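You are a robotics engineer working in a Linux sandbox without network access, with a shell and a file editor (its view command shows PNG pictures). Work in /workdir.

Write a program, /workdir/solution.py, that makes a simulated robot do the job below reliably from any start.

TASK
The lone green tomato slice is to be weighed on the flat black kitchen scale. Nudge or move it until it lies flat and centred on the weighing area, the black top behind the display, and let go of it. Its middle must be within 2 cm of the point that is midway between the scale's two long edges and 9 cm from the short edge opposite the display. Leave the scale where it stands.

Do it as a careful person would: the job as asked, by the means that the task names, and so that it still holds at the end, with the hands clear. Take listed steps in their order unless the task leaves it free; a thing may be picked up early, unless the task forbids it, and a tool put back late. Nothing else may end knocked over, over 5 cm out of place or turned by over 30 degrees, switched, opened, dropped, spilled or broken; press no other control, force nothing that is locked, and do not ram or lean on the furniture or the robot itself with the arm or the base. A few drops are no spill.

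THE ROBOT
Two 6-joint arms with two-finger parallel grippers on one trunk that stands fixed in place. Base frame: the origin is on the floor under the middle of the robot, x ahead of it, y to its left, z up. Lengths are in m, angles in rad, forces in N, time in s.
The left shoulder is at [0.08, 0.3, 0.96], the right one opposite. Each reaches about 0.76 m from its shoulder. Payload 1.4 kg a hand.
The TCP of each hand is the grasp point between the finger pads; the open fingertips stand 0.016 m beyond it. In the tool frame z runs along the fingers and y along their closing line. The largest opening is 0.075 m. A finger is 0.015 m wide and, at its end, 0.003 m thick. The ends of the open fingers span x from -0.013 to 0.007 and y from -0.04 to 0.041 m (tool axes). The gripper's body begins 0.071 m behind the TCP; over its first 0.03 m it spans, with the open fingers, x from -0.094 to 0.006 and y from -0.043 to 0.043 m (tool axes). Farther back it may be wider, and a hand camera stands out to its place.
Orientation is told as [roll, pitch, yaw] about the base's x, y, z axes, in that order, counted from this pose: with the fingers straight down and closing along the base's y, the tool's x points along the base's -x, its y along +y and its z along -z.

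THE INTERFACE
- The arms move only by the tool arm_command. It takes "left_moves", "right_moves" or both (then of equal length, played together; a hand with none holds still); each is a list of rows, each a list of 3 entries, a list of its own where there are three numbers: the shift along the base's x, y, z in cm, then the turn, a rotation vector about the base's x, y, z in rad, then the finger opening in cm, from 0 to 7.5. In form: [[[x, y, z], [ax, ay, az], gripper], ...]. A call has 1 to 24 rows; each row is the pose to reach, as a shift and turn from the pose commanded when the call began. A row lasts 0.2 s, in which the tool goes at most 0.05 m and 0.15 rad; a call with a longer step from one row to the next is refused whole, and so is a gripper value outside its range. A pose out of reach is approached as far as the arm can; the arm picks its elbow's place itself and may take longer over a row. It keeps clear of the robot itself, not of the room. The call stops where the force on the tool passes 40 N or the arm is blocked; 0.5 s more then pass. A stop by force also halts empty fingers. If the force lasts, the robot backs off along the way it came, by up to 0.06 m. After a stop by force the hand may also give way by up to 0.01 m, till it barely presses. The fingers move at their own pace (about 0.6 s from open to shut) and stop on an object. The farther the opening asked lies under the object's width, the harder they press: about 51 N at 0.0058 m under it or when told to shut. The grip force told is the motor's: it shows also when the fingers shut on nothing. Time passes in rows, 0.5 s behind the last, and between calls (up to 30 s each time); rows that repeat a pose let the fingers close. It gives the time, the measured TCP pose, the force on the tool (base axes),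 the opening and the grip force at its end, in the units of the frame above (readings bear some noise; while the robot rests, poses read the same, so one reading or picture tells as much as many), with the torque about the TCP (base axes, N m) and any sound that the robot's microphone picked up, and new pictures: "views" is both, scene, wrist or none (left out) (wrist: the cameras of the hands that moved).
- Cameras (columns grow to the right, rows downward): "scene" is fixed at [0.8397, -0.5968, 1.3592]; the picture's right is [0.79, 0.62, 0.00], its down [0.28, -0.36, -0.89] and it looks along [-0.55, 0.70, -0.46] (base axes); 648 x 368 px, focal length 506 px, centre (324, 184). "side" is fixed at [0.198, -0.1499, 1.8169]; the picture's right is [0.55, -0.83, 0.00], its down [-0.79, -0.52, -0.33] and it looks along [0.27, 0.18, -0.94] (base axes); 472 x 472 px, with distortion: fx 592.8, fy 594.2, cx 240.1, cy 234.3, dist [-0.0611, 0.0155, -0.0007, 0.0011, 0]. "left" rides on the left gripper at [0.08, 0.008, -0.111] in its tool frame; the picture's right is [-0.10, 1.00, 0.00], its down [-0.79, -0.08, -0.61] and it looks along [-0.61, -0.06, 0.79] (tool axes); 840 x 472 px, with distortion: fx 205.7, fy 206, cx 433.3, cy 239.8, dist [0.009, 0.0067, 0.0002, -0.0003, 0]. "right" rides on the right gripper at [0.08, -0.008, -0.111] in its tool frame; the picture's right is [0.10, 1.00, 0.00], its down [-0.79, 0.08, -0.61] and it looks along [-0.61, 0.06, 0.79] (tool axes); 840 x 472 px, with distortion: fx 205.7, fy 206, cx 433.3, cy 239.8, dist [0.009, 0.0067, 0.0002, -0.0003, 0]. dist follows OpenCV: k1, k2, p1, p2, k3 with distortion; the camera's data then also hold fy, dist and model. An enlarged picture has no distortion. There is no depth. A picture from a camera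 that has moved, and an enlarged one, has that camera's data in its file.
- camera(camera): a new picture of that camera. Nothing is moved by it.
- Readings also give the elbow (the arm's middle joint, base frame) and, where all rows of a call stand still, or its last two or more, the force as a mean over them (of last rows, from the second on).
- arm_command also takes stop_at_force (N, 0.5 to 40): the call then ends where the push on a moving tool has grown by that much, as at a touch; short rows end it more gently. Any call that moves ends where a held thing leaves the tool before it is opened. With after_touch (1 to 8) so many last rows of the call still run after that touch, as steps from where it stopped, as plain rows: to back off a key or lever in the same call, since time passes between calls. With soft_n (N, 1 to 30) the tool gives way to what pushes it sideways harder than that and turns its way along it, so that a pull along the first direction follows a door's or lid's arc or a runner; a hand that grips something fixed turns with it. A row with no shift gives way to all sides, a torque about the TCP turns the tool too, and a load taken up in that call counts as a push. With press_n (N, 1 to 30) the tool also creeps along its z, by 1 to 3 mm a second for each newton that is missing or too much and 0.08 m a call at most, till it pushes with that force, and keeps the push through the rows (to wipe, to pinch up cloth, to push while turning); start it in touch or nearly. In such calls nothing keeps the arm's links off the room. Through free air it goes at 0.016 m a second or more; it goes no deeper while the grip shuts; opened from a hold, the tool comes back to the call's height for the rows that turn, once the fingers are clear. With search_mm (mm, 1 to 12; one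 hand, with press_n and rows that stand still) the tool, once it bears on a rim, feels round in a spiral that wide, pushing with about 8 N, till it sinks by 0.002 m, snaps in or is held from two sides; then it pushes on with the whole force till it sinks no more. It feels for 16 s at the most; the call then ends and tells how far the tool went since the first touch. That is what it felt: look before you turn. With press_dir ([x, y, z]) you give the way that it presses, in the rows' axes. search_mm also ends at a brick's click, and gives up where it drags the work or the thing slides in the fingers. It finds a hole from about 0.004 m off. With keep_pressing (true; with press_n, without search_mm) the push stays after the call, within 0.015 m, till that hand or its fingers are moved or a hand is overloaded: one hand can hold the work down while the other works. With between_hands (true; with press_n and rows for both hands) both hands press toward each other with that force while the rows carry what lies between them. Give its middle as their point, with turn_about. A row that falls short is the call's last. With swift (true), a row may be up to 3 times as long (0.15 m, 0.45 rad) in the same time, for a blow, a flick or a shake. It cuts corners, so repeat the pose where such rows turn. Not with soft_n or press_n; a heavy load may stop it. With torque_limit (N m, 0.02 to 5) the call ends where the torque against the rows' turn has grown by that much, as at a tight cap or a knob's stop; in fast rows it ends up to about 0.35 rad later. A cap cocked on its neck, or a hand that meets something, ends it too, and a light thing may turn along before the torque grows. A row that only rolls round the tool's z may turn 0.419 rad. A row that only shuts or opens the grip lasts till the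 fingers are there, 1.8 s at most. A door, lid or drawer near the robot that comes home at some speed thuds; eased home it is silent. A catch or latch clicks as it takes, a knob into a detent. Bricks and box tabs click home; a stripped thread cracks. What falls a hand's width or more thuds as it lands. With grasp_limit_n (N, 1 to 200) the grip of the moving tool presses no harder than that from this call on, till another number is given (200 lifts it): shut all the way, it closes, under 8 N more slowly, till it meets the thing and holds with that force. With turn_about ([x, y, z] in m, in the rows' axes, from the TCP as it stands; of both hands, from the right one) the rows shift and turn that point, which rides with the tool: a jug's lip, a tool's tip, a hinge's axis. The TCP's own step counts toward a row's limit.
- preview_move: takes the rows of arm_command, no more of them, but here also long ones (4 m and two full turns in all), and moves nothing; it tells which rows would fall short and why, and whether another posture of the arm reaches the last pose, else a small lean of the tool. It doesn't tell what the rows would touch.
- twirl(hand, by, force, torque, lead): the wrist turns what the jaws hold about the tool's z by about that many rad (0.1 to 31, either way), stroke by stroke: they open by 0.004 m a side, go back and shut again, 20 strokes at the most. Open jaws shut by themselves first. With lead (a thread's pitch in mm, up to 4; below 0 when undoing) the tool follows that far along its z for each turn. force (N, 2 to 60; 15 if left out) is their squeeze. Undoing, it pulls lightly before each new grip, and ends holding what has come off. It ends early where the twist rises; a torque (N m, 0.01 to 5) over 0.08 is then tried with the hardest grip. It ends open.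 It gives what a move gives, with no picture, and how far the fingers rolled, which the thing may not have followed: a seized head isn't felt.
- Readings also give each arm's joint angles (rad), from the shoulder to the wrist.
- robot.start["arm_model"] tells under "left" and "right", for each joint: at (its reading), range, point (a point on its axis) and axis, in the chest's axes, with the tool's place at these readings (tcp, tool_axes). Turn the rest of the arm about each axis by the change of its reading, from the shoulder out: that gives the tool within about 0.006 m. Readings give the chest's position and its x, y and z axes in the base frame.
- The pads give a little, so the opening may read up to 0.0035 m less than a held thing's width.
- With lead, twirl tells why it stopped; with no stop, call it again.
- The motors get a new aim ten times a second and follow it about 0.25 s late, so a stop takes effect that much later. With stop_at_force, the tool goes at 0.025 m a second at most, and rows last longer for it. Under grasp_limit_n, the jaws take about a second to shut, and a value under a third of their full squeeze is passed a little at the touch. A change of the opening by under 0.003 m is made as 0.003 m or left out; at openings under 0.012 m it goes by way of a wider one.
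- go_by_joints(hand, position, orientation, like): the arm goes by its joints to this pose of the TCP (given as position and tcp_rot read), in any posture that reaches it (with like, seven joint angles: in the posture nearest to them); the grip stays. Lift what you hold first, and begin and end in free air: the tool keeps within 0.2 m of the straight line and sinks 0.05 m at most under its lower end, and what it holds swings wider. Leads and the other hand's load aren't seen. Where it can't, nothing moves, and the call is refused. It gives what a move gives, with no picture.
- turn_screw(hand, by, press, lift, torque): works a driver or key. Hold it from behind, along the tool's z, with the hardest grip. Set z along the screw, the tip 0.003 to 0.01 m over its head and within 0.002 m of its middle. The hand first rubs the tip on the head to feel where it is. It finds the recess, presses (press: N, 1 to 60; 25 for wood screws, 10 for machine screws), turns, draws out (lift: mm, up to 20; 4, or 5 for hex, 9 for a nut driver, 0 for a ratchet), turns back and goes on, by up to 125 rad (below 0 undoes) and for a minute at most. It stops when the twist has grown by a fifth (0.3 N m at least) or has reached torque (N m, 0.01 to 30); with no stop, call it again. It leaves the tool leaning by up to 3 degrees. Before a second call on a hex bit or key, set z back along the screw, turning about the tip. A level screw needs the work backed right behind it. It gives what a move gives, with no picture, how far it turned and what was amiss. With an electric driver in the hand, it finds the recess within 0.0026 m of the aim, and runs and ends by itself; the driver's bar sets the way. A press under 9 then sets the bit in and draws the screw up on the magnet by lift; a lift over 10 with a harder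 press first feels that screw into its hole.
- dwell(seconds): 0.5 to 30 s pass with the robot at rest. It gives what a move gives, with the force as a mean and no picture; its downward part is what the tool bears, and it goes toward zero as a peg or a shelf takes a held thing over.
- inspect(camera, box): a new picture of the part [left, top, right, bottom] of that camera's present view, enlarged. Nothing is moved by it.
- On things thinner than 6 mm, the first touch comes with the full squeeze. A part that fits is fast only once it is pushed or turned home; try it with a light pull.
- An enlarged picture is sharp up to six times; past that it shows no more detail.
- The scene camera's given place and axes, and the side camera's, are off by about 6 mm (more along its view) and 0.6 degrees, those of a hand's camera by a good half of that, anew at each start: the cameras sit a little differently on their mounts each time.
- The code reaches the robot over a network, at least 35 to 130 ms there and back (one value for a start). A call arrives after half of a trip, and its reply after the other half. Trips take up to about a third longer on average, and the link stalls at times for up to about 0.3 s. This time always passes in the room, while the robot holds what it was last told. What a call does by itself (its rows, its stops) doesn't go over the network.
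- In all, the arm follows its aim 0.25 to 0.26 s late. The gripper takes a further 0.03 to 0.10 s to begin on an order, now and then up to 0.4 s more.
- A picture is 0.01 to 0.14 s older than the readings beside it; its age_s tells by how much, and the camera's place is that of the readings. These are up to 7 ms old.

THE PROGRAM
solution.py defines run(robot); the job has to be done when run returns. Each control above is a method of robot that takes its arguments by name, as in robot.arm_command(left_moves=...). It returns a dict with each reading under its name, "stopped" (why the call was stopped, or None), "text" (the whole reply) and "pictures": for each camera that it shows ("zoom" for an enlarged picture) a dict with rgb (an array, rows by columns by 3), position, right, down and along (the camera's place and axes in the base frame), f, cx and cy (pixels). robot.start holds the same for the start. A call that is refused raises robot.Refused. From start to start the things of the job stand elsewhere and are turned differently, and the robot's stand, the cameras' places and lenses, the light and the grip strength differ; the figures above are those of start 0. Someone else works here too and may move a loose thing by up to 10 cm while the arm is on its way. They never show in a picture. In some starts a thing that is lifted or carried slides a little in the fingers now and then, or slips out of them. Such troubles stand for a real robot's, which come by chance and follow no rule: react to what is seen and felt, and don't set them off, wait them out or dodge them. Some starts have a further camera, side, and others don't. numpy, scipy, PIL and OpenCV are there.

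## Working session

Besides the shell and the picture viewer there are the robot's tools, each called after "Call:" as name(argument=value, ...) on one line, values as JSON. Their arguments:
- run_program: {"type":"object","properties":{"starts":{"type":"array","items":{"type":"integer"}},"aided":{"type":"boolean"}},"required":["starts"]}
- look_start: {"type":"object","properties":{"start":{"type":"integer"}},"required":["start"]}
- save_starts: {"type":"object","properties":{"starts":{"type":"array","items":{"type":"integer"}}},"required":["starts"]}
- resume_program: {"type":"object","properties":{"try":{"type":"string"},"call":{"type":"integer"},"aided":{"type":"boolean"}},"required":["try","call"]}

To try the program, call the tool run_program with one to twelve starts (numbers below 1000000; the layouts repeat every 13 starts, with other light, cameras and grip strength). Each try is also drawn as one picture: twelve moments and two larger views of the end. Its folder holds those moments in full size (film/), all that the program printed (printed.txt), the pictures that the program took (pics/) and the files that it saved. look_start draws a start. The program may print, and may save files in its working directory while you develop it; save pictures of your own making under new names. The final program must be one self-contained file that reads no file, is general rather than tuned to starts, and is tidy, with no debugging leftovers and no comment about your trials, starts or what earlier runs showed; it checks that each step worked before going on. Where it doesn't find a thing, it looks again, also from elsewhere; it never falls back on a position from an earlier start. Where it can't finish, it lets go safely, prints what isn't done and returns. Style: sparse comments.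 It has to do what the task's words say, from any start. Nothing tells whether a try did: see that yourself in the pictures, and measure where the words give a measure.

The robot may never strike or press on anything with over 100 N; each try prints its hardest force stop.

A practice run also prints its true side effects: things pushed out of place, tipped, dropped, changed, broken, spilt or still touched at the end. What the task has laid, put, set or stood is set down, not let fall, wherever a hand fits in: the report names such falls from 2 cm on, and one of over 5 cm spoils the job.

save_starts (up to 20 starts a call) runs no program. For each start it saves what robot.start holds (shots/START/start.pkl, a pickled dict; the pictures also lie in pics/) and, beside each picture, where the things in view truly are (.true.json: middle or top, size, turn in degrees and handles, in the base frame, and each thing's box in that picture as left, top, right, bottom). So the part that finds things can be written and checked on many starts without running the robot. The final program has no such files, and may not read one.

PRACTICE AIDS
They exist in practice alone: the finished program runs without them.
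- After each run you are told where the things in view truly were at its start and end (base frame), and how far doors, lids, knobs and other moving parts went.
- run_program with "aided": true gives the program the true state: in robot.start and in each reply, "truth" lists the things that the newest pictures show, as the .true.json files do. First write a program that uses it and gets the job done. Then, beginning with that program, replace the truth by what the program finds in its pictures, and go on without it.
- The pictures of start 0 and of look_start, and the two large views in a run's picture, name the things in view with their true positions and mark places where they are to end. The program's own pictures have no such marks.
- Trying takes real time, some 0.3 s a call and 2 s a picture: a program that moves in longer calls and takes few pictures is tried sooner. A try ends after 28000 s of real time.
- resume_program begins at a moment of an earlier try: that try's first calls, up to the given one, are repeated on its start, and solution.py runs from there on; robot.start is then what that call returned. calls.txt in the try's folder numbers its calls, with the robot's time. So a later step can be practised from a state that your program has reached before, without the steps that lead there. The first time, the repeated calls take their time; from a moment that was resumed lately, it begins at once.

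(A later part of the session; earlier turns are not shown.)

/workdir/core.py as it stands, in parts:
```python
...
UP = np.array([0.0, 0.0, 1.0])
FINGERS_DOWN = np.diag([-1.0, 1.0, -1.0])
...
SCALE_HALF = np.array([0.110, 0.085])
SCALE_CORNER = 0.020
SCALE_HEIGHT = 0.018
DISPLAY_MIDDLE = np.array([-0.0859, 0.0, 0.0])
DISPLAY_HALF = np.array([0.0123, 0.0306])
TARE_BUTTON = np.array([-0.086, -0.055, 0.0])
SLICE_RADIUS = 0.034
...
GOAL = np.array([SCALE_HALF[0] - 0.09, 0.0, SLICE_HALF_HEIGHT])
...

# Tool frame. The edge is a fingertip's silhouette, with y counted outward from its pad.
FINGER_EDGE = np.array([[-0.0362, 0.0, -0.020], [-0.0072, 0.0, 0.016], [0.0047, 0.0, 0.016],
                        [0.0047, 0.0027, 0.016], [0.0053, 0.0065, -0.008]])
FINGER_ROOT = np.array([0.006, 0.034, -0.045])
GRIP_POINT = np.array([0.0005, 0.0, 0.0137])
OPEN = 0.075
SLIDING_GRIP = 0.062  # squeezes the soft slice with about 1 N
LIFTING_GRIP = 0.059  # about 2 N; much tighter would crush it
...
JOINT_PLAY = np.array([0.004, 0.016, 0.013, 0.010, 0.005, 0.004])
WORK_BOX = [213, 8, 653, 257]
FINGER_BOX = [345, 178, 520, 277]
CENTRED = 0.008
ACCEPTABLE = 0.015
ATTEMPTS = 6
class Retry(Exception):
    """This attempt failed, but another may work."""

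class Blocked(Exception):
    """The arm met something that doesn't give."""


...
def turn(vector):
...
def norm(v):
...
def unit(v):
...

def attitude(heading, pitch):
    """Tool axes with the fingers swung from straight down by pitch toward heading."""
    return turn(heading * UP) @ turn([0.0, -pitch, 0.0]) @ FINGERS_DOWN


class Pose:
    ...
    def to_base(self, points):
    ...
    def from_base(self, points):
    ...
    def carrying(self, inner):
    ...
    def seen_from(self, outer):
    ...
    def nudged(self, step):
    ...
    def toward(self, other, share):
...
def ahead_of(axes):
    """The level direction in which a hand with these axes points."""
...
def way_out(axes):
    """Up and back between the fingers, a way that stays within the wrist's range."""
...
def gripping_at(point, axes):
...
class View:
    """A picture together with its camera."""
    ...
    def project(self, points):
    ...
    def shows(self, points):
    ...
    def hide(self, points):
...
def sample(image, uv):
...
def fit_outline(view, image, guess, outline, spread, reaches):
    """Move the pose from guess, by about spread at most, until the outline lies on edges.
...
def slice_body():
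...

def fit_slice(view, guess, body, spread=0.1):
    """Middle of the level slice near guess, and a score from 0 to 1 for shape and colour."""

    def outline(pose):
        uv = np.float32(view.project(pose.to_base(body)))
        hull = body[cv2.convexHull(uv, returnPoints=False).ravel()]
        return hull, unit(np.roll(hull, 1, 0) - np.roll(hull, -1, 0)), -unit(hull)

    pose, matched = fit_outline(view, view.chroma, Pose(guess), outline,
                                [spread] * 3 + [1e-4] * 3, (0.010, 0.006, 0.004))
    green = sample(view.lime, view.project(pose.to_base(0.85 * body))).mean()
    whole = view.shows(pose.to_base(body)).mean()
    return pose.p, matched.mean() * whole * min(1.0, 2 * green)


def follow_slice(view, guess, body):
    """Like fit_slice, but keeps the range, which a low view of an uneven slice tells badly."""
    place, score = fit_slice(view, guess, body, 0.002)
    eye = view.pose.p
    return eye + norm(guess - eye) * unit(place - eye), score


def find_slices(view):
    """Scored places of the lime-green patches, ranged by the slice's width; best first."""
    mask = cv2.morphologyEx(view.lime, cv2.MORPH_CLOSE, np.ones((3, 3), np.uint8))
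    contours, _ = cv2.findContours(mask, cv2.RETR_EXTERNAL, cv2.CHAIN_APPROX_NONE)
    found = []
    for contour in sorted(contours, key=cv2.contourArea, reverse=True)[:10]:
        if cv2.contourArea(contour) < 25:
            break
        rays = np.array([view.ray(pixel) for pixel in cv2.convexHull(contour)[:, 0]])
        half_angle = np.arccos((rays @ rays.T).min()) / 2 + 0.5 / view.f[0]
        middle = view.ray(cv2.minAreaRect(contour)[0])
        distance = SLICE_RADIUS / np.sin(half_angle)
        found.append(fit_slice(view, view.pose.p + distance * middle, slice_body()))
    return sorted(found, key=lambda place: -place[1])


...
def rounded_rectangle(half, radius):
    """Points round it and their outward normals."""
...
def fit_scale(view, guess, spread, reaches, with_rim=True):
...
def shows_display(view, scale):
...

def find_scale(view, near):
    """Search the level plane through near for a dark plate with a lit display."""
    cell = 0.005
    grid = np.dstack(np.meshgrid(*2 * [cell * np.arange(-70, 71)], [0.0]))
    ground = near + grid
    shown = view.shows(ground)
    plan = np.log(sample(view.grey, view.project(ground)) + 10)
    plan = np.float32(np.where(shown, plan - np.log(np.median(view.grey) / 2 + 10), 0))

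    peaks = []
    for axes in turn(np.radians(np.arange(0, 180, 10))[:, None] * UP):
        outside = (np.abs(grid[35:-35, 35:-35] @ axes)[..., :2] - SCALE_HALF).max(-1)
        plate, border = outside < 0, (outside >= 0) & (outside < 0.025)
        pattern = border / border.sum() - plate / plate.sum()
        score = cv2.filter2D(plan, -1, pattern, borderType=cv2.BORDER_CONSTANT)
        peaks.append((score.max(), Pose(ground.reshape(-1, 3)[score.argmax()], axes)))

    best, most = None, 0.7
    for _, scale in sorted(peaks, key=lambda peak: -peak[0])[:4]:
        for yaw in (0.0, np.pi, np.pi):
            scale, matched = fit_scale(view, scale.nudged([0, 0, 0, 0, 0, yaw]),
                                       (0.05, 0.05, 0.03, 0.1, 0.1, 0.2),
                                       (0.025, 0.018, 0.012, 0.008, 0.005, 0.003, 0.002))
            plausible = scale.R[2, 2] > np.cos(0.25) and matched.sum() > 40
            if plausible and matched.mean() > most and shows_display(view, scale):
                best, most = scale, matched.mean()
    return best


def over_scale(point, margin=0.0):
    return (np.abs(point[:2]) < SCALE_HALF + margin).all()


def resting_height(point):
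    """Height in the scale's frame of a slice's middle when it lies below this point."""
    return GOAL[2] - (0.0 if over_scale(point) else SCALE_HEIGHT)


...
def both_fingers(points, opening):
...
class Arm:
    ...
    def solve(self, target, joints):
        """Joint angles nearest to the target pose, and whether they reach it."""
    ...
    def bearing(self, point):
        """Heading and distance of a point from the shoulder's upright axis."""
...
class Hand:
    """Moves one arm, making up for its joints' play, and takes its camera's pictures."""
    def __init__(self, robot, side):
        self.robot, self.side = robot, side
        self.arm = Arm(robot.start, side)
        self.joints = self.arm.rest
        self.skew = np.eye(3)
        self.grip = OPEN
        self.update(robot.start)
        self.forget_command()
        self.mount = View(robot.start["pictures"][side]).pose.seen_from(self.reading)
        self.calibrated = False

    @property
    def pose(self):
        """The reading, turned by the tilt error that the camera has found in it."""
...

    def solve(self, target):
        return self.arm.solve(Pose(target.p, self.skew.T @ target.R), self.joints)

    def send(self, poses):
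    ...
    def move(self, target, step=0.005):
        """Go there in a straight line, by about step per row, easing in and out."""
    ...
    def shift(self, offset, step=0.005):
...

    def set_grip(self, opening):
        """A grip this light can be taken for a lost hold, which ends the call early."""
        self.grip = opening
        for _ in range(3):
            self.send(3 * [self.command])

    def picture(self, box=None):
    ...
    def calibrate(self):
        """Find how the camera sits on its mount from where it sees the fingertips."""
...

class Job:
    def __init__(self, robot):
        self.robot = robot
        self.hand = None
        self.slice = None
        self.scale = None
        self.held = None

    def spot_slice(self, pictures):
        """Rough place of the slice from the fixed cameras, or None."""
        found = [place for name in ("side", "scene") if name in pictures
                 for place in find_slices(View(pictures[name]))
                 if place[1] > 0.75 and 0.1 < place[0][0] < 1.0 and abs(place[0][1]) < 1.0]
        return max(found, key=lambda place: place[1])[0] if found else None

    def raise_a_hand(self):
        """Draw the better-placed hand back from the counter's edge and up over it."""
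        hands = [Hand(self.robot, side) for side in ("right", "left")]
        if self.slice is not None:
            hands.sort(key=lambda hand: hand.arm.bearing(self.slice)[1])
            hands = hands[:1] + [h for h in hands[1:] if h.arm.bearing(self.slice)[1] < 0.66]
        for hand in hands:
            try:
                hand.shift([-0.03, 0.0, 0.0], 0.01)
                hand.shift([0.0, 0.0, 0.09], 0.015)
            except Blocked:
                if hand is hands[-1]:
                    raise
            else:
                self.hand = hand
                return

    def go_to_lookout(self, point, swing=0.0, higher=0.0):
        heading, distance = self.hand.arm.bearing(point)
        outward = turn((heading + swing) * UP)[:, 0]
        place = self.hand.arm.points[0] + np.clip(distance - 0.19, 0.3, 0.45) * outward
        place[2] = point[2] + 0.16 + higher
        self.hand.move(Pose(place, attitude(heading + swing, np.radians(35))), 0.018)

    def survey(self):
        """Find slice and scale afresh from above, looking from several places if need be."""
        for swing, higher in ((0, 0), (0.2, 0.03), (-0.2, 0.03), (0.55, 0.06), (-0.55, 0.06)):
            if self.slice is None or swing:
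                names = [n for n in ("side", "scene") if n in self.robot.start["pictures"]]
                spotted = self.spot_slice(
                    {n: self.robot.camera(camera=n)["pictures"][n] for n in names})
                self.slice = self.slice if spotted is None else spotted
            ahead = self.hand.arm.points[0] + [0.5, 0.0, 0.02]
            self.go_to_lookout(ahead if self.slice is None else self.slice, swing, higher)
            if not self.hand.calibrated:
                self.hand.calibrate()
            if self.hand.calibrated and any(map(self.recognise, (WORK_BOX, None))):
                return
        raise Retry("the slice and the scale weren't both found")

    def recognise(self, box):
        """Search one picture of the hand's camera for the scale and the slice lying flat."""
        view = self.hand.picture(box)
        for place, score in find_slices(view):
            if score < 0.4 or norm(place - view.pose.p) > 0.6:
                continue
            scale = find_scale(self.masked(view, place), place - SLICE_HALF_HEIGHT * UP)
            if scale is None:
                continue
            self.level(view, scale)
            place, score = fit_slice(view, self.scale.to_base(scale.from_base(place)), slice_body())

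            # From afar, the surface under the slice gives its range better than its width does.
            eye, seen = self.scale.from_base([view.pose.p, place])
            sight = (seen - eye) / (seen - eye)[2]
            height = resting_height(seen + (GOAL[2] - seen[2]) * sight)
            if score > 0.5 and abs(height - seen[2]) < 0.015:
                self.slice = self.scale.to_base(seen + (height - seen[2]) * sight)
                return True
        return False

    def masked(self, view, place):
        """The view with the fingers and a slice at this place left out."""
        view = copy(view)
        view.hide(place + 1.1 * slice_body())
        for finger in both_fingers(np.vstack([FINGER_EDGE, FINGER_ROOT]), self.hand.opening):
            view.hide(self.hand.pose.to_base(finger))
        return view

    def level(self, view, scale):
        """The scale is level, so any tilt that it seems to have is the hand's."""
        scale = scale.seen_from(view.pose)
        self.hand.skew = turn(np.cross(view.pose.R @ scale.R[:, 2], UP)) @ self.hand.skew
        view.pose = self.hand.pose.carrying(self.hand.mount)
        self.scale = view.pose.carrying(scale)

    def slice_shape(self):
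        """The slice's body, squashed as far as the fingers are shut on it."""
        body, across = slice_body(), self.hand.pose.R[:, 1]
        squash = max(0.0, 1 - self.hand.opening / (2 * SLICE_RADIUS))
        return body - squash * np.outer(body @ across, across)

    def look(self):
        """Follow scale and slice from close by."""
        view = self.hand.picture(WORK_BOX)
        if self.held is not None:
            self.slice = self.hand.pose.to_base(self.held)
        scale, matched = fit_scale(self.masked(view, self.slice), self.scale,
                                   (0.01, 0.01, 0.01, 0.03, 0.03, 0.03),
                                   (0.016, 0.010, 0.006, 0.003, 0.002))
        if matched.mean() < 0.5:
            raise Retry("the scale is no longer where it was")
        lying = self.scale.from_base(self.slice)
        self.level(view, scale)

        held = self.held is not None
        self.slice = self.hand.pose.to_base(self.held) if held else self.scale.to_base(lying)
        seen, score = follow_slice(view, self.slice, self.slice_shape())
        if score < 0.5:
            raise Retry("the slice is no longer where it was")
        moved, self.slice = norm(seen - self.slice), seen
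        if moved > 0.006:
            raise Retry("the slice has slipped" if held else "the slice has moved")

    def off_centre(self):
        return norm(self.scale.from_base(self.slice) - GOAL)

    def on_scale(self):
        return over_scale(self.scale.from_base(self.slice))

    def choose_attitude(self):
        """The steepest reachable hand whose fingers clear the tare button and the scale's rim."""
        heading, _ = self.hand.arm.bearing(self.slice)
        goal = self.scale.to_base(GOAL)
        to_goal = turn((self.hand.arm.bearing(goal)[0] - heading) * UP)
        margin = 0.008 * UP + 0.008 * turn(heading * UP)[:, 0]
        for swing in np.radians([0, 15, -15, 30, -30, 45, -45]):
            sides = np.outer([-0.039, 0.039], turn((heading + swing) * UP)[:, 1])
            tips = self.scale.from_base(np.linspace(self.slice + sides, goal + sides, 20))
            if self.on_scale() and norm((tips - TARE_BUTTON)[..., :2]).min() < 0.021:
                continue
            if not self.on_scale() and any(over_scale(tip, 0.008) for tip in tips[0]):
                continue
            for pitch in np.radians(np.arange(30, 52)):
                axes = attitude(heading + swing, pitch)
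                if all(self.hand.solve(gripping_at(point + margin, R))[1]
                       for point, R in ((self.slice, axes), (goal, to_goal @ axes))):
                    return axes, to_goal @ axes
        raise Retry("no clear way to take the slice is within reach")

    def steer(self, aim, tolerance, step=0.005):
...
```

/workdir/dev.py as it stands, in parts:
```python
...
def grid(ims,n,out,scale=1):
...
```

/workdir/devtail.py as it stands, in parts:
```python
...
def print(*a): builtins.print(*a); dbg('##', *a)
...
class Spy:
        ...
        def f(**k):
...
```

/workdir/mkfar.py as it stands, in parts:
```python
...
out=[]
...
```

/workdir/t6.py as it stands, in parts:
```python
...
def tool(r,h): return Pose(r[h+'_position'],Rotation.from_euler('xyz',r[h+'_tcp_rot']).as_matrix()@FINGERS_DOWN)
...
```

View /workdir/tmp/m1.png

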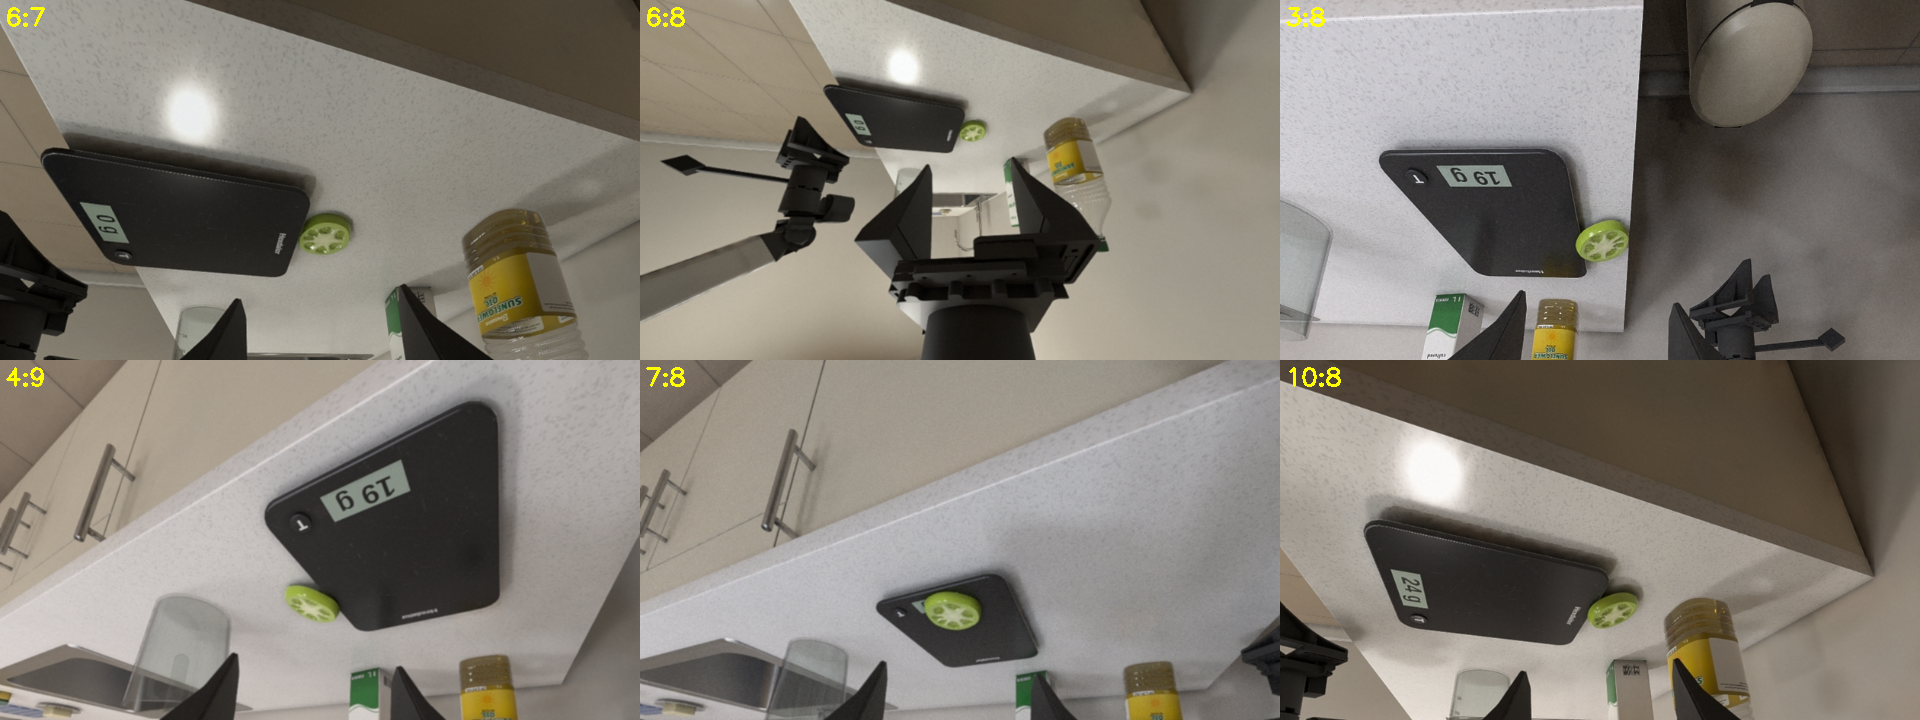

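```bash
cd /workdir && cp core.py core_v2.py && cp devtail.py devtail_v2.py && python - <<'E'
s=open('core.py').read()
def rep(old,new):
    global s
    assert s.count(old)==1,(s.count(old),old)
    s=s.replace(old,new)

rep('''# Tool frame. The edge''','''# The slice lies on the scale, leans on its rim or lies beside it. For each: the height of its
# middle, its slope, and the least and the most that its middle lies beyond the rim.
RESTS = ((0.0055, 0.0, -1.0, 0.005), (-0.003, 0.29, 0.015, 0.04), (-0.0125, 0.0, 0.028, 1.0))

# Tool frame. The edge''')
rep('''SCALE_HEIGHT = 0.018
''','')
rep('''class Blocked(Exception):''','''class OutOfReach(Retry):
    """This hand can't get at the slice."""


class Blocked(Exception):''')
rep('''def attitude(heading, pitch):
    """Tool axes with the fingers swung from straight down by pitch toward heading."""
    return turn(heading * UP) @ turn([0.0, -pitch, 0.0]) @ FINGERS_DOWN
''','''def attitude(heading, pitch, normal=UP):
    """Fingers swung from straight down by pitch toward heading, closing square to normal."""
    facing = turn(heading * UP)
    roll = -np.arctan2(normal @ facing[:, 1], normal[2])
    return facing @ turn([roll, 0.0, 0.0]) @ turn([0.0, -pitch, 0.0]) @ FINGERS_DOWN
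''')
rep('''def fit_slice(view, guess, body, spread=0.1):
    """Middle of the level slice near guess, and a score from 0 to 1 for shape and colour."""
''','''def fit_slice(view, guess, body, spread, tilt):
    """Pose of the slice near guess, and a score from 0 to 1 for shape and colour."""
''')
rep('''    pose, matched = fit_outline(view, view.chroma, Pose(guess), outline,
                                [spread] * 3 + [1e-4] * 3, (0.010, 0.006, 0.004))''',
'''    pose, matched = fit_outline(view, view.chroma, guess, outline,
                                [spread] * 3 + [tilt, tilt, 1e-4], (0.010, 0.006, 0.004))''')
rep('''    return pose.p, matched.mean() * whole''','''    return pose, matched.mean() * whole''')
rep('''def follow_slice(view, guess, body):
    """Like fit_slice, but keeps the range, which a low view of an uneven slice tells badly."""
    place, score = fit_slice(view, guess, body, 0.002)
    eye = view.pose.p
    return eye + norm(guess - eye) * unit(place - eye), score
''','''def follow_slice(view, guess, body, tilt=1e-4):
    """Like fit_slice, but keeps the range, which a low view of an uneven slice tells badly."""
    pose, score = fit_slice(view, guess, body, 0.002, tilt)
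    eye = view.pose.p
    return Pose(eye + norm(guess.p - eye) * unit(pose.p - eye), pose.R), score
''')
rep('''"""Scored places of the lime-green patches, ranged by the slice's width; best first."""''',
    '''"""Scored poses of the lime-green patches, ranged by the slice's width; best first."""''')
rep('''        distance = SLICE_RADIUS / np.sin(half_angle)
        found.append(fit_slice(view, view.pose.p + distance * middle, slice_body()))
    return sorted(found, key=lambda place: -place[1])
''','''        guess = Pose(view.pose.p + SLICE_RADIUS / np.sin(half_angle) * middle)
        found.append(fit_slice(view, guess, slice_body(), 0.1, 0.2))
    return sorted(found, key=lambda fit: -fit[1])
''')
rep('''    """Search the level plane through near for a dark plate with a lit display."""''',
    '''    """Search round the slice for a dark plate with a lit display, or one that it covers."""''')
rep('''    ground = near + grid
''','''    ground = near + grid
''')
rep('''    best, most = None, 0.7
''','''    best, most = None, 0.0
''')
rep('''            plausible = scale.R[2, 2] > np.cos(0.25) and matched.sum() > 40
            if plausible and matched.mean() > most and shows_display(view, scale):
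                best, most = scale, matched.mean()
    return best


def over_scale(point, margin=0.0):
    return (np.abs(point[:2]) < SCALE_HALF + margin).all()


def resting_height(point):
    """Height in the scale's frame of a slice's middle when it lies below this point."""
    return GOAL[2] - (0.0 if over_scale(point) else SCALE_HEIGHT)
''','''            if scale.R[2, 2] < np.cos(0.25) or matched.sum() < 40 or matched.mean() < 0.7:
                continue
            covered = norm(scale.from_base(near) - DISPLAY_MIDDLE) < 0.05
            merit = matched.mean() * (1.0 if shows_display(view, scale) else 0.5 * covered)
            if merit > most:
                best, most = scale, merit
    return best


def beyond_rim(points):
    """How far points in the scale's frame lie outside its rim, and in which direction."""
    offset = np.sign(points) * np.maximum(np.abs(points) - [*SCALE_HALF - SCALE_CORNER, np.inf], 0)
    return norm(offset) - SCALE_CORNER, unit(offset)


def resting_poses(eye, seen):
    """The ways, in the scale's frame, that a slice on this line of sight can lie."""
    for height, slope, least, most in RESTS:
        place = seen + (height - seen[2]) * (seen - eye) / (seen - eye)[2]
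        beyond, outward = beyond_rim(place)
        if least < beyond < most:
            yield Pose(place, turn(slope * np.cross(UP, outward)))


def fingers_clear(tool):
    """Whether open fingers at this pose in the scale's frame miss its rim and tare button."""
    points = tool.to_base(np.vstack(both_fingers(np.linspace(*FINGER_EDGE[3:], 8), OPEN)))
    on_rim = (beyond_rim(points)[0] < 0.005) & (points[:, 2] < 0)
    on_button = (norm((points - TARE_BUTTON)[:, :2]) < 0.018) & (points[:, 2] < 0.006)
    return not (on_rim | on_button).any()
''')
i=s.index('class Job:')
s=s[:i]+'''class Job:
    def __init__(self, robot):
        self.robot = robot
        self.hand, self.spare = Hand(robot, "right"), Hand(robot, "left")
        self.slice = None
        self.scale = None
        self.held = None

    def spot_slice(self, pictures):
        """Take the slice's rough place from the fixed cameras, if they show it."""
        found = [(pose, score) for name in FIXED_CAMERAS if name in pictures
                 for pose, score in find_slices(View(pictures[name]))
                 if score > 0.75 and 0.1 < pose.p[0] < 1.0 and abs(pose.p[1]) < 1.0]
        if found:
            self.slice, _ = max(found, key=lambda fit: fit[1])

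    def distance_for(self, hand):
        return hand.arm.bearing(self.slice.p)[1] if self.slice else 0.0

    def change_hands(self):
        if self.distance_for(self.spare) < REACH:
            self.hand.park()
            self.hand, self.spare = self.spare, self.hand
            self.hand.park()

    def go_to_lookout(self, swing, higher):
        point = self.slice.p if self.slice else self.hand.arm.points[0] + [0.5, 0.0, 0.02]
        heading, distance = self.hand.arm.bearing(point)
        outward = turn((heading + swing) * UP)[:, 0]
        place = self.hand.arm.points[0] + np.clip(distance - 0.19, 0.3, 0.45) * outward
        place[2] = (self.scale.p if self.scale else point)[2] + 0.16 + higher
        self.hand.move(Pose(place, attitude(heading + swing, np.radians(35))), 0.018)

    def survey(self):
        """Find slice and scale afresh from above, looking from several places if need be."""
        for swing, higher in ((0, 0), (0.2, 0.03), (-0.2, 0.03), (0.55, 0.06), (-0.55, 0.06)):
            if swing:
                self.spot_slice({name: self.robot.camera(camera=name)["pictures"][name]
                                 for name in FIXED_CAMERAS if name in self.robot.start["pictures"]})
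            self.go_to_lookout(swing, higher)
            if not self.hand.calibrated:
                self.hand.calibrate()
            if self.hand.calibrated and any(map(self.recognise, (WORK_BOX, None))):
                return
        raise Retry("the slice and the scale weren't both found")

    def recognise(self, box):
        """Search one picture of the hand's camera for the scale and the slice."""
        view = self.hand.picture(box)
        for seen, score in find_slices(view):
            if score < 0.4 or norm(seen.p - view.pose.p) > 0.6:
                continue
            scale = find_scale(self.masked(view, seen), seen.p)
            if scale is None:
                continue

            # From afar, what the slice rests on gives its range better than its width does.
            fits = [(pose, follow_slice(view, scale.carrying(pose), slice_body())[1])
                    for pose in resting_poses(*scale.from_base([view.pose.p, seen.p]))]
            lying, score = max(fits, key=lambda fit: fit[1], default=(None, 0.0))
            if score > 0.5:
                self.level(view, scale)
                self.slice = self.scale.carrying(lying)
                return True
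        return False

    def masked(self, view, slice_pose):
        """The view with the fingers and the slice left out."""
        view = copy(view)
        view.hide(slice_pose.to_base(1.1 * slice_body()))
        for finger in both_fingers(np.vstack([FINGER_EDGE, FINGER_ROOT]), self.hand.opening):
            view.hide(self.hand.pose.to_base(finger))
        return view

    def level(self, view, scale):
        """The scale is level, so any tilt that it seems to have is the hand's."""
        scale = scale.seen_from(view.pose)
        self.hand.skew = turn(np.cross(view.pose.R @ scale.R[:, 2], UP)) @ self.hand.skew
        view.pose = self.hand.pose.carrying(self.hand.mount)
        self.scale = view.pose.carrying(scale)

    def slice_shape(self):
        """The slice's body, squashed as far as the fingers are shut on it."""
        body, across = slice_body(), self.hand.pose.R[:, 1] @ self.slice.R
        squash = max(0.0, 1 - self.hand.opening / (2 * SLICE_RADIUS))
        return body - squash * np.outer(body @ across, across)

    def look(self):
        """Follow the slice from close by, and the scale as far as it is in view."""
        view, lying = self.hand.picture(WORK_BOX), self.slice.seen_from(self.scale)

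        def expected():
            return self.hand.pose.carrying(self.held) if self.held else self.scale.carrying(lying)

        scale, matched = fit_scale(self.masked(view, expected()), self.scale,
                                   (0.01, 0.01, 0.01, 0.03, 0.03, 0.03),
                                   (0.016, 0.010, 0.006, 0.003, 0.002))
        if matched.mean() > 0.5:
            self.level(view, scale)
        elif len(matched) > 20:
            raise Retry("the scale is no longer where it was")

        self.slice = expected()
        seen, score = follow_slice(view, self.slice, self.slice_shape(), 0.1)
        if score < 0.5:
            raise Retry("the slice is no longer where it was")
        moved, self.slice = norm(seen.p - self.slice.p), seen
        if moved > 0.006:
            raise Retry("the slice has slipped" if self.held else "the slice has moved")

    def slice_place(self):
        return self.scale.from_base(self.slice.p)

    def on_scale(self):
        return beyond_rim(self.slice_place())[0] < 0.01

    def choose_attitude(self):
        """The steepest reachable hand, at the slice and at the goal, with its fingers clear."""
        places = self.slice.p, self.scale.to_base(GOAL)
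        headings = [self.hand.arm.bearing(place)[0] for place in places]
        margin = 0.008 * UP + 0.008 * turn(headings[0] * UP)[:, 0]
        path = np.linspace(0, 1, 20) if self.on_scale() else [0]
        for swing in np.radians([0, 15, -15, 30, -30, 45, -45]):
            for pitch in np.radians(np.arange(30, 52)):
                first = gripping_at(places[0],
                                    attitude(headings[0] + swing, pitch, self.slice.R[:, 2]))
                last = gripping_at(places[1], attitude(headings[1] + swing, pitch))
                if all(self.hand.reaches(Pose(end.p + margin, end.R)) for end in (first, last)):
                    if all(fingers_clear(first.toward(last, share).seen_from(self.scale))
                           for share in path):
                        return first.R, last.R
                    break
        raise OutOfReach("no clear way to take the slice is within reach")

    def steer(self, aim, tolerance, step=0.005):
        """Move and look until the hand is at aim(), within tolerance ahead, across and up."""
        for _ in range(6):
            self.hand.move(aim(), step)
            self.look()
            pose, target = self.hand.pose, aim()
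            miss = pose.to_base(GRIP_POINT) - target.to_base(GRIP_POINT)
            miss = np.array([ahead_of(target.R), target.R[:, 1], UP]) @ miss
            if (np.abs(miss) < tolerance).all() and abs(pose.R[2, 1] - target.R[2, 1]) < 0.025:
                return
            step = min(step, 0.005)
        raise Retry("the hand doesn't settle where it should")

    def take_hold(self, axes):
        def over_slice(height):
            offset = height * way_out(axes) - 0.003 * ahead_of(axes)
            return lambda: gripping_at(self.slice.p + offset, axes)

        self.steer(over_slice(0.06), (0.02, 0.02, 0.02), 0.012)
        self.steer(over_slice(0.024), (0.006, 0.002, 0.009))
        self.steer(over_slice(0.0), (0.003, 0.004, 0.003), 0.004)
        self.hand.set_grip(SLIDING_GRIP if self.on_scale() else LIFTING_GRIP)
        self.held = self.slice.seen_from(self.hand.pose)
        self.held.p[1] = 0.0
        if self.hand.opening > 2 * SLICE_RADIUS:
            raise Retry("the fingers didn't close on the slice")
        self.look()

    def bring_to_goal(self, axes):
        """Slide the slice there; one that lies beside the scale is lifted over the rim."""
        def slice_to(place, R):
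            return lambda: Pose(self.scale.to_base(place) - R @ self.held.p, R)

        if not self.on_scale():
            above = GOAL + 0.015 * UP
            lifted = np.append(self.slice_place()[:2], above[2])
            self.steer(slice_to(lifted, self.hand.pose.R), (0.01, 0.01, 0.005), 0.004)
            self.steer(slice_to(above, axes), (0.02, 0.02, 0.02), 0.007)
        self.steer(slice_to(GOAL, axes), (0.004, 0.004, 0.003), 0.004)

    def let_go(self):
        """Set down whatever is still held, open the fingers and draw them away."""
        if self.held:
            place, self.held = self.slice_place(), None
            gap = place[2] - max(rest[0] for rest in RESTS if beyond_rim(place)[0] < rest[3])
            if gap > 0.004:
                self.hand.shift(-gap * UP)
        if self.hand.grip < OPEN:
            self.hand.set_grip(OPEN)
        if self.scale and self.scale.from_base(self.hand.pose.p)[2] < 0.06:
            self.hand.shift(0.05 * way_out(self.hand.pose.R), 0.007)

    def do(self):
        self.spot_slice(self.robot.start["pictures"])
        self.hand, self.spare = sorted((self.hand, self.spare), key=self.distance_for)
        self.hand.park()
        for attempt in range(ATTEMPTS + 1):
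            try:
                self.survey()
                off_centre = norm(self.slice_place() - GOAL)
                if off_centre < (CENTRED if attempt < 3 else ACCEPTABLE):
                    print(f"Done: the slice lies {100 * off_centre:.1f} cm from the middle "
                          "of the weighing area.")
                    return
                if attempt < ATTEMPTS:
                    at_slice, at_goal = self.choose_attitude()
                    self.take_hold(at_slice)
                    self.bring_to_goal(at_goal)
            except OutOfReach as trouble:
                print(f"Trying again: {trouble}.")
                self.change_hands()
            except Retry as trouble:
                print(f"Trying again: {trouble}.")
            self.let_go()
        print("Not done: the slice wasn't seen lying centred on the weighing area.")


def run(robot):
    job = Job(robot)
    try:
        job.do()
    except (Blocked, robot.Refused) as trouble:
        print(f"Not done: the slice isn't centred on the scale ({trouble}).")
        try:
            job.let_go()
        except (Blocked, robot.Refused):
            print("The hand couldn't be drawn clear.")
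'''
rep('''WORK_BOX = [''','''REACH = 0.68
FIXED_CAMERAS = ("side", "scene")
WORK_BOX = [''')
rep('''        self.calibrated = False

''','''        self.calibrated = False
        self.home = None

''')
rep('''    def solve(self, target):
        return self.arm.solve(Pose(target.p, self.skew.T @ target.R), self.joints)
''','''    def reaches(self, target):
        return self.arm.solve(Pose(target.p, self.skew.T @ target.R), self.joints)[1]
''')
rep('''    def set_grip(self, opening):''','''    def park(self):
        """Go to a place above the start, at first drawing back from the counter's edge."""
        if self.home:
            self.move(self.home, 0.018)
        else:
            self.shift([-0.03, 0.0, 0.0], 0.01)
            self.shift([0.0, 0.0, 0.09], 0.015)
            self.home = self.pose

    def set_grip(self, opening):''')
open('core.py','w').write(s)
E
cat mkfar.py; cat dev.py | head -30
```

```text
import pickle,glob,numpy as np
from dev import *
out=[]
for i in [0,1,3,4,5,6,7,9,10,11,12]:
    s=pickle.load(open(f'runs/007_start{i}/log.pkl','rb'))[0][1]
    for tag in('far','far_zoom'): out.append((f'007 {i} {tag}',pics(f'007_start{i}',tag)[0][1],None,s['truth'],None))
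for d in sorted(glob.glob('runs/0*_start*')):
    if int(d[5:8])<12 or int(d[5:8]) in(13,14,15): continue
    try:L=pickle.load(open(d+'/log.pkl','rb'))
    except Exception: continue
    n=0
    for k,e in enumerate(L):
        if e['box']!=[345, 178, 520, 277] and e['hand'][0][2]>1.03 and n<3 and e['truth']:
            n+=1;out.append((f'{d[5:]}:{k}',e['pic'],e['cam'],e['truth'],(e['hand'],e['opening'])))
pickle.dump(out,open('tmp/far.pkl','wb'));print(len(out))
import pickle,numpy as np,cv2,glob
def pics(run,tag=None):
    log=pickle.load(open(f'runs/{run}/log.pkl','rb'));out=[]
    for t,r in log:
        if t in('start','move') or 'pictures' not in r: continue
        if tag is None or t==tag: out.append((t,list(r['pictures'].values())[0],r))
    return out
def grid(ims,n,out,scale=1):
    ims=[cv2.resize(i,None,fx=scale,fy=scale,interpolation=cv2.INTER_AREA) if scale!=1 else i for i in ims]
    H=max(i.shape[0] for i in ims);W=max(i.shape[1] for i in ims)
    M=np.zeros((H*((len(ims)+n-1)//n),W*n,3),np.uint8)
    for k,im in enumerate(ims): M[k//n*H:k//n*H+im.shape[0],k%n*W:k%n*W+im.shape[1]]=im
    cv2.imwrite(out,M[:,:,::-1])
```

```bash
cd /workdir && cat > mkfar2.py <<'E'
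import pickle,glob,re,numpy as np
out=[]
for d in sorted(glob.glob('runs/0*_start*')):
    r=int(d[5:8])
    if r<16: continue
    try:L=pickle.load(open(d+'/log.pkl','rb'));D=open(d+'/debug.txt').read()
    except Exception: continue
    pre=D.split('PREPARED')
    ids=[int(x) for x in re.findall(r'^ (?:far|FARFAIL)(\d+)',pre[-1],re.M)]
    ids=ids[:6] if len(pre)>1 else ids[:2]
    for k in ids:
        e=L[k]
        if e['truth']: out.append((f'{d[5:]}:{k}',e['pic'],e['cam'],e['truth'],e['hand'],e['opening'],e['box'] is None))
pickle.dump(out,open('tmp/far2.pkl','wb'));print(len(out))
E
cat > t26.py <<'E'
import core,sys,time
from core import *
from dev import *
from multiprocessing import Pool
np.set_printoptions(linewidth=200,suppress=True,precision=1)
def truth(T):
    T={t['name']:t for t in T};sc=T['kitchen scale'];S=Pose(np.array(sc['centre'])+[0,0,0.009],turn(np.radians(sc['yaw']+90)*UP));return S.from_base(T['green tomato slice']['centre']),T['green tomato slice']['tilt']
class H:
    def __init__(s,c):
        s.reading=Pose(*c[4]);s.skew=np.eye(3);s.opening=c[5];s.mount=Pose(*c[2]).seen_from(s.reading);s.c=c
    pose=Hand.pose
    def picture(s,box): return View(s.c[1],s.pose.carrying(s.mount))
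SC=[]
f0=core.follow_slice
def ff(*a):
    r=f0(*a);SC.append(round(float(r[1]),2));return r
core.follow_slice=ff
def job(c):
    J=Job.__new__(Job);J.hand=H(c);J.slice=J.scale=J.held=None;return J
def one(c):
    SC.clear();J=job(c);ok=J.recognise(None)
    try: t,tilt=truth(c[3])
    except KeyError: return c[0],'notruth'
    if not ok: return c[0],c[6],None,t*1e3,tilt,list(SC),[round(float(s),2) for _,s in find_slices(J.hand.picture(0))[:1]]
    return c[0],c[6],(J.slice_place()-t)*1e3,t*1e3,tilt,list(SC)
if __name__=='__main__':
    C=pickle.load(open('tmp/far2.pkl','rb'))
    with Pool(2) as P: R=[r for r in P.map(one,C) if len(r)>2]
    ok=[r for r in R if r[2] is not None]
    print(len(R),len(ok),'rms',np.sqrt(np.mean([norm(r[2])**2 for r in ok])),'min score',np.percentile([100*max(r[5]) for r in ok],[0,5,50]))
    for r in R:
        if r[2] is None or norm(r[2])>4.5 or len(sys.argv)>1 and r[0].startswith(sys.argv[1]): print(*r)
E
python mkfar2.py; python t26.py
```

```text
113
113 100 rms 3.5750359362347233 min score [68.  77.9 88. ]
021_start10:8 False None [137.2  18.4  -3. ] 17 [] [1.0]
021_start10:9 True None [137.2  18.4  -3. ] 17 [] [1.0]
021_start10:10 False None [137.2  18.4  -3. ] 17 [] [1.0]
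021_start10:11 True None [137.2  18.4  -3. ] 17 [] [1.0]
021_start10:12 False None [137.2  18.4  -3. ] 17 [] [1.0]
021_start10:13 True None [137.2  18.4  -3. ] 17 [] [1.0]
021_start12:8 False [0.9 5.  0. ] [-40.3 112.4  -3. ] 16 [0.79]
021_start12:10 False [1.1 5.1 0. ] [-40.3 112.4  -3. ] 16 [0.83]
021_start3:12 False None [ 21.2 111.7  -3. ] 18 [0.34] [0.96]
021_start6:7 False None [142.8   7.1 -13. ] 0 [] [0.83]
021_start6:8 True None [142.8   7.1 -13. ] 0 [] [1.0]
021_start6:9 False None [142.8   7.1 -13. ] 0 [] [0.97]
021_start6:10 True None [142.8   7.1 -13. ] 0 [] [1.0]
021_start6:11 False None [142.8   7.1 -13. ] 0 [] [0.72]
021_start6:12 True None [142.8   7.1 -13. ] 0 [] [0.82]
021_start7:9 True [-28.6  -5.6   0.5] [-69.3  11.3   5. ] 0 [0.76]
```

```bash
cd /workdir && cat > t27.py <<'E'
from t26 import *
G=[]
f1=core.fit_scale
def f2(view,guess,spread,reaches,with_rim=True):
    r=f1(view,guess,spread,reaches,with_rim);G.append((guess,r[0],r[1],with_rim));return r
core.fit_scale=f2
def draw(c):
    G.clear();J=job(c);v=J.hand.picture(0);p,_=find_slices(v)[0];S=find_scale(J.masked(v,p),p.p);print(c[0],S is not None,[f'{"" if w else "d"}{m.sum()}/{len(m)}' for g,r,m,w in G])
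    K=1 if not c[6] else 2
    im=cv2.resize((255*(v.rgb/255)**0.65).astype(np.uint8),None,fx=K,fy=K,interpolation=cv2.INTER_CUBIC)
    def pts(S,col):
        P=S.to_base(np.vstack([rounded_rectangle(SCALE_HALF,SCALE_CORNER)[0],rounded_rectangle(DISPLAY_HALF,0)[0]+DISPLAY_MIDDLE]))
        for q in (v.project(P)[v.shows(P)]+.5)*K-.5: cv2.circle(im,tuple(np.round(q*16).astype(int)),16,col,-1,cv2.LINE_AA,4)
    pts(G[0][0],(0,128,255));pts(S or max((g for g in G if g[3]),key=lambda g:g[2].sum())[1],(255,0,0))
    c_=(v.project(G[0][0].p)*K).astype(int);x=int(np.clip(c_[0]-320,0,im.shape[1]-640));y=int(np.clip(c_[1]-200,0,max(0,im.shape[0]-400)))
    im=im[y:y+400,x:x+640].copy();cv2.putText(im,c[0],(5,25),0,.8,(255,255,0),2);return im
C={c[0]:c for c in pickle.load(open('tmp/far2.pkl','rb'))}
grid([draw(C[n]) for n in sys.argv[1:]],3,'tmp/m1.png')
E
python t27.py 021_start10:8 021_start10:10 021_start6:7 021_start6:9 021_start7:9 021_start3:12
```

```text
021_start10:8 False ['112/139', '106/139', '106/139', '92/139', '87/139', '17/139', '92/139', '67/139', '109/139', '57/122', '75/125', '61/127']
021_start10:10 False ['18/125', '21/78', '15/88', '47/92', '38/83', '53/98', '36/67', '32/45', '33/51', '33/50', '31/56', '29/37']
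021_start6:7 False ['112/139', '107/139', '66/139', '74/139', '75/138', '75/138', '37/104', '43/103', '48/104', '49/104', '56/107', '116/139']
021_start6:9 False ['63/115', '17/78', '62/78', '75/133', '115/133', '76/128', '59/75', '55/65', '16/76', '71/110', '68/102', '65/103']
021_start7:9 True ['73/74', 'd0/1', '83/104', 'd11/32', '71/71', 'd0/1', '73/74', 'd0/1', '83/104', 'd11/32', '71/71', 'd0/1', '73/74', 'd0/1', '83/104', 'd11/32', '71/71', 'd0/1', '107/107', 'd0/1', '71/103', '14/138']
021_start3:12 True ['61/99', '16/85', '54/95', '56/100', '58/69', 'd0/1', '38/102', '59/111', '60/72', 'd0/1', '63/100', '41/88', '66/97', '65/97']
```

View /workdir/tmp/m1.png

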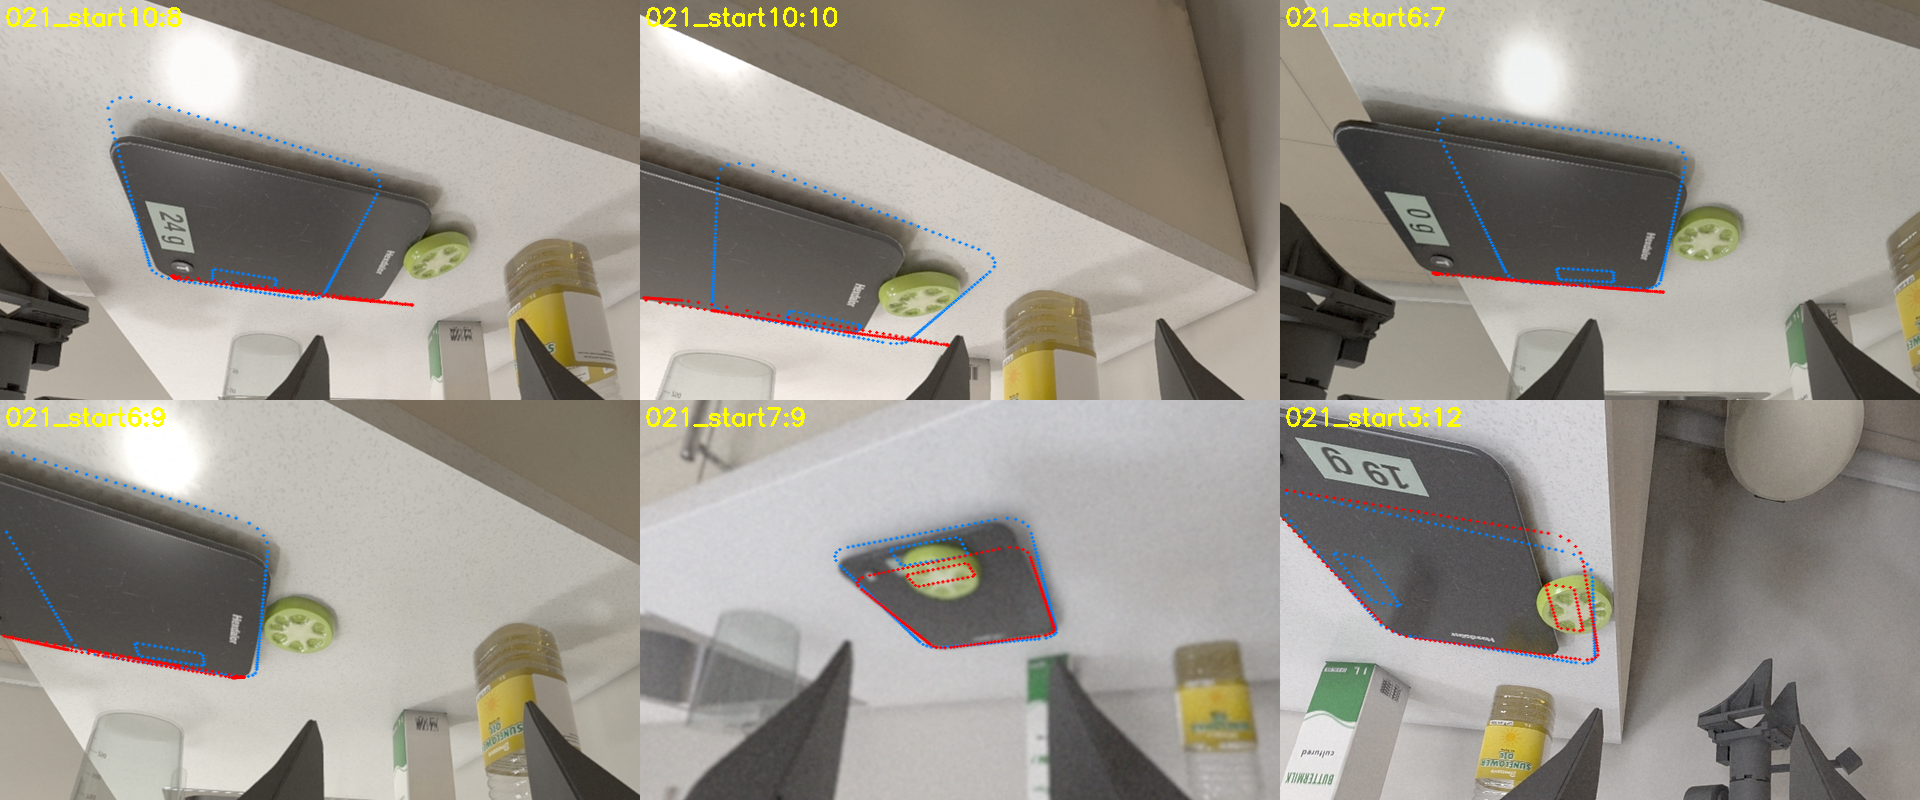

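```bash
cd /workdir && python - <<'E'
s=open('core.py').read()
i=s.index('def find_scale');j=s.index('def beyond_rim')
s=s[:i]+'''def dark_plates(view, near):
    """For each turn, the place in the level plane through near that looks most like the scale."""
    cell = 0.005
    grid = np.dstack(np.meshgrid(*2 * [cell * np.arange(-70, 71)], [0.0]))
    ground = near + grid
    plan = np.log(sample(view.grey, view.project(ground)) + 10)
    plan = np.float32(view.shows(ground) * (plan - np.log(np.median(view.grey) / 2 + 10)))
    for axes in turn(np.radians(np.arange(0, 180, 10))[:, None] * UP):
        outside, _ = beyond_rim(grid[35:-35, 35:-35] @ axes)
        plate, border = outside < 0, (outside >= 0) & (outside < 0.025)
        pattern = border / border.sum() - plate / plate.sum()
        score = cv2.filter2D(plan, -1, pattern, borderType=cv2.BORDER_CONSTANT)
        yield Pose(ground.reshape(-1, 3)[score.argmax()], axes)


def find_scale(view, near):
    """The scale close to a slice at near, with its display either seen or under the slice."""
    found = []
    for scale in dark_plates(view, near):
        for yaw in (0.0, np.pi, np.pi):
            scale, matched = fit_scale(view, scale.nudged([0, 0, 0, 0, 0, yaw]),
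                                       (0.05, 0.05, 0.03, 0.1, 0.1, 0.2),
                                       (0.025, 0.018, 0.012, 0.008, 0.005, 0.003, 0.002))
            merit = matched.sum() - 2 * (~matched).sum()
            if scale.R[2, 2] > np.cos(0.25) and merit > 40:
                lit = shows_display(view, scale)
                if lit or norm(scale.from_base(near) - DISPLAY_MIDDLE) < 0.05:
                    found.append(((lit, merit), scale))
    return max(found, key=lambda fit: fit[0])[1] if found else None


'''+s[j:]
open('core.py','w').write(s)
E
time python t26.py
```

```text
113 106 rms 4.834727705415893 min score [62. 76. 88.]
021_start10:9 True None [137.2  18.4  -3. ] 17 [] [1.0]
021_start10:10 False None [137.2  18.4  -3. ] 17 [] [1.0]
021_start12:8 False [ 0.8  5.4 -0. ] [-40.3 112.4  -3. ] 16 [0.79]
021_start12:10 False [1.1 5.1 0. ] [-40.3 112.4  -3. ] 16 [0.83]
021_start12:12 False [0.9 4.7 0. ] [-40.3 112.4  -3. ] 16 [0.67]
021_start6:7 False None [142.8   7.1 -13. ] 0 [] [0.83]
021_start6:9 False None [142.8   7.1 -13. ] 0 [] [0.97]
021_start6:10 True None [142.8   7.1 -13. ] 0 [] [1.0]
021_start6:12 True None [142.8   7.1 -13. ] 0 [] [0.82]
021_start7:9 True [-42.8 -10.8   0.5] [-69.3  11.3   5. ] 0 [0.62]
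021_start7:10 False [ 3.5 -5.   0.5] [-69.3  11.3   5. ] 0 [0.8]
021_start7:11 True None [-69.3  11.3   5. ] 0 [] [1.0]
real	0m45.372s
user	1m24.425s
sys	0m0.317s
```

```bash
cd /workdir && cat > t28.py <<'E'
import t26,core
from t26 import *
def make(var):
    def find_scale(view, near):
        found=[]
        for plate in dark_plates(view, near):
            if var[0]=='A':
                rough,_=fit_scale(view,plate,(0.05,0.05,0.03,1e-3,1e-3,0.2),(0.025,0.018,0.012,0.008))
                starts=[rough.nudged([0,0,0,0,0,y]) for y in (0,np.pi)]
            else:
                starts=[fit_scale(view,plate.nudged([0,0,0,0,0,y]),(0.05,0.05,0.03,1e-3,1e-3,0.2),(0.025,0.025,0.018,0.012))[0] for y in (0,np.pi)]
            for g in starts:
                t={'1':0.1,'2':0.03,'3':0.015}[var[1]]
                scale,matched=fit_scale(view,g,(0.03,0.03,0.03,t,t,0.1),(0.018,0.012,0.008,0.005,0.003,0.002))
                merit=matched.sum()-2*(~matched).sum()
                if scale.R[2,2]>np.cos(0.25) and merit>40:
                    lit=shows_display(view,scale)
                    if lit or norm(scale.from_base(near)-DISPLAY_MIDDLE)<0.05: found.append(((lit,merit),scale))
        HITS.append(sum(norm(s.p-max(found,key=lambda f:f[0])[1].p)<0.004 and m[0]==max(f[0] for f in found)[0] for m,s in found))
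        return max(found,key=lambda f:f[0])[1] if found else None
    return find_scale
HITS=[]
def one2(a):
    HITS.clear();core.find_scale=make(a[0]);r=one(a[1]);return r,HITS[0] if HITS else 0
if __name__=='__main__':
  C=pickle.load(open('tmp/far2.pkl','rb'))
  for var in sys.argv[1:]:
    with Pool(2) as P: RR=[r for r in P.map(one2,[(var,c) for c in C]) if len(r[0])>2]
    R=[r[0] for r in RR];ok=[r for r in R if r[2] is not None]
    print(var,len(R),len(ok),'median',np.median([norm(r[2]) for r in ok]),'hits',np.percentile([r[1] for r in RR],[10,25,50]),'fail',[r[0][9:] for r in R if r[2] is None],'bad',[(r[0],round(float(norm(r[2])))) for r in ok if norm(r[2])>5.5])
E
python t28.py A1 A2 B1 B2 B3
```

```text
A1 113 105 median 1.5564713681152618 hits [5. 6. 7.] fail ['10:9', '10:10', '10:11', '6:7', '6:8', '6:9', '6:10', '6:12'] bad []
A2 113 106 median 1.6955100444194033 hits [4.2 6.  7. ] fail ['10:9', '10:10', '6:7', '6:8', '6:9', '6:10', '6:12'] bad []
B1 113 105 median 1.6126288785873768 hits [4. 7. 8.] fail ['10:9', '10:10', '10:11', '6:7', '6:8', '6:9', '6:10', '6:12'] bad []
B2 113 105 median 1.7256634433980003 hits [4. 7. 8.] fail ['10:9', '10:10', '10:11', '6:7', '6:8', '6:9', '6:10', '6:12'] bad []
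B3 113 100 median 1.6252600171761018 hits [0.2 6.  8. ] fail ['7:1', '1:3', '12:1', '4:1', '7:1', '17:1', '25:1', '10:9', '10:10', '10:11', '6:8', '6:9', '6:10'] bad [('016_start5:1', 6), ('018_start5:1', 6), ('019_start5:1', 6), ('020_start18:1', 6), ('020_start20:1', 11)]
```

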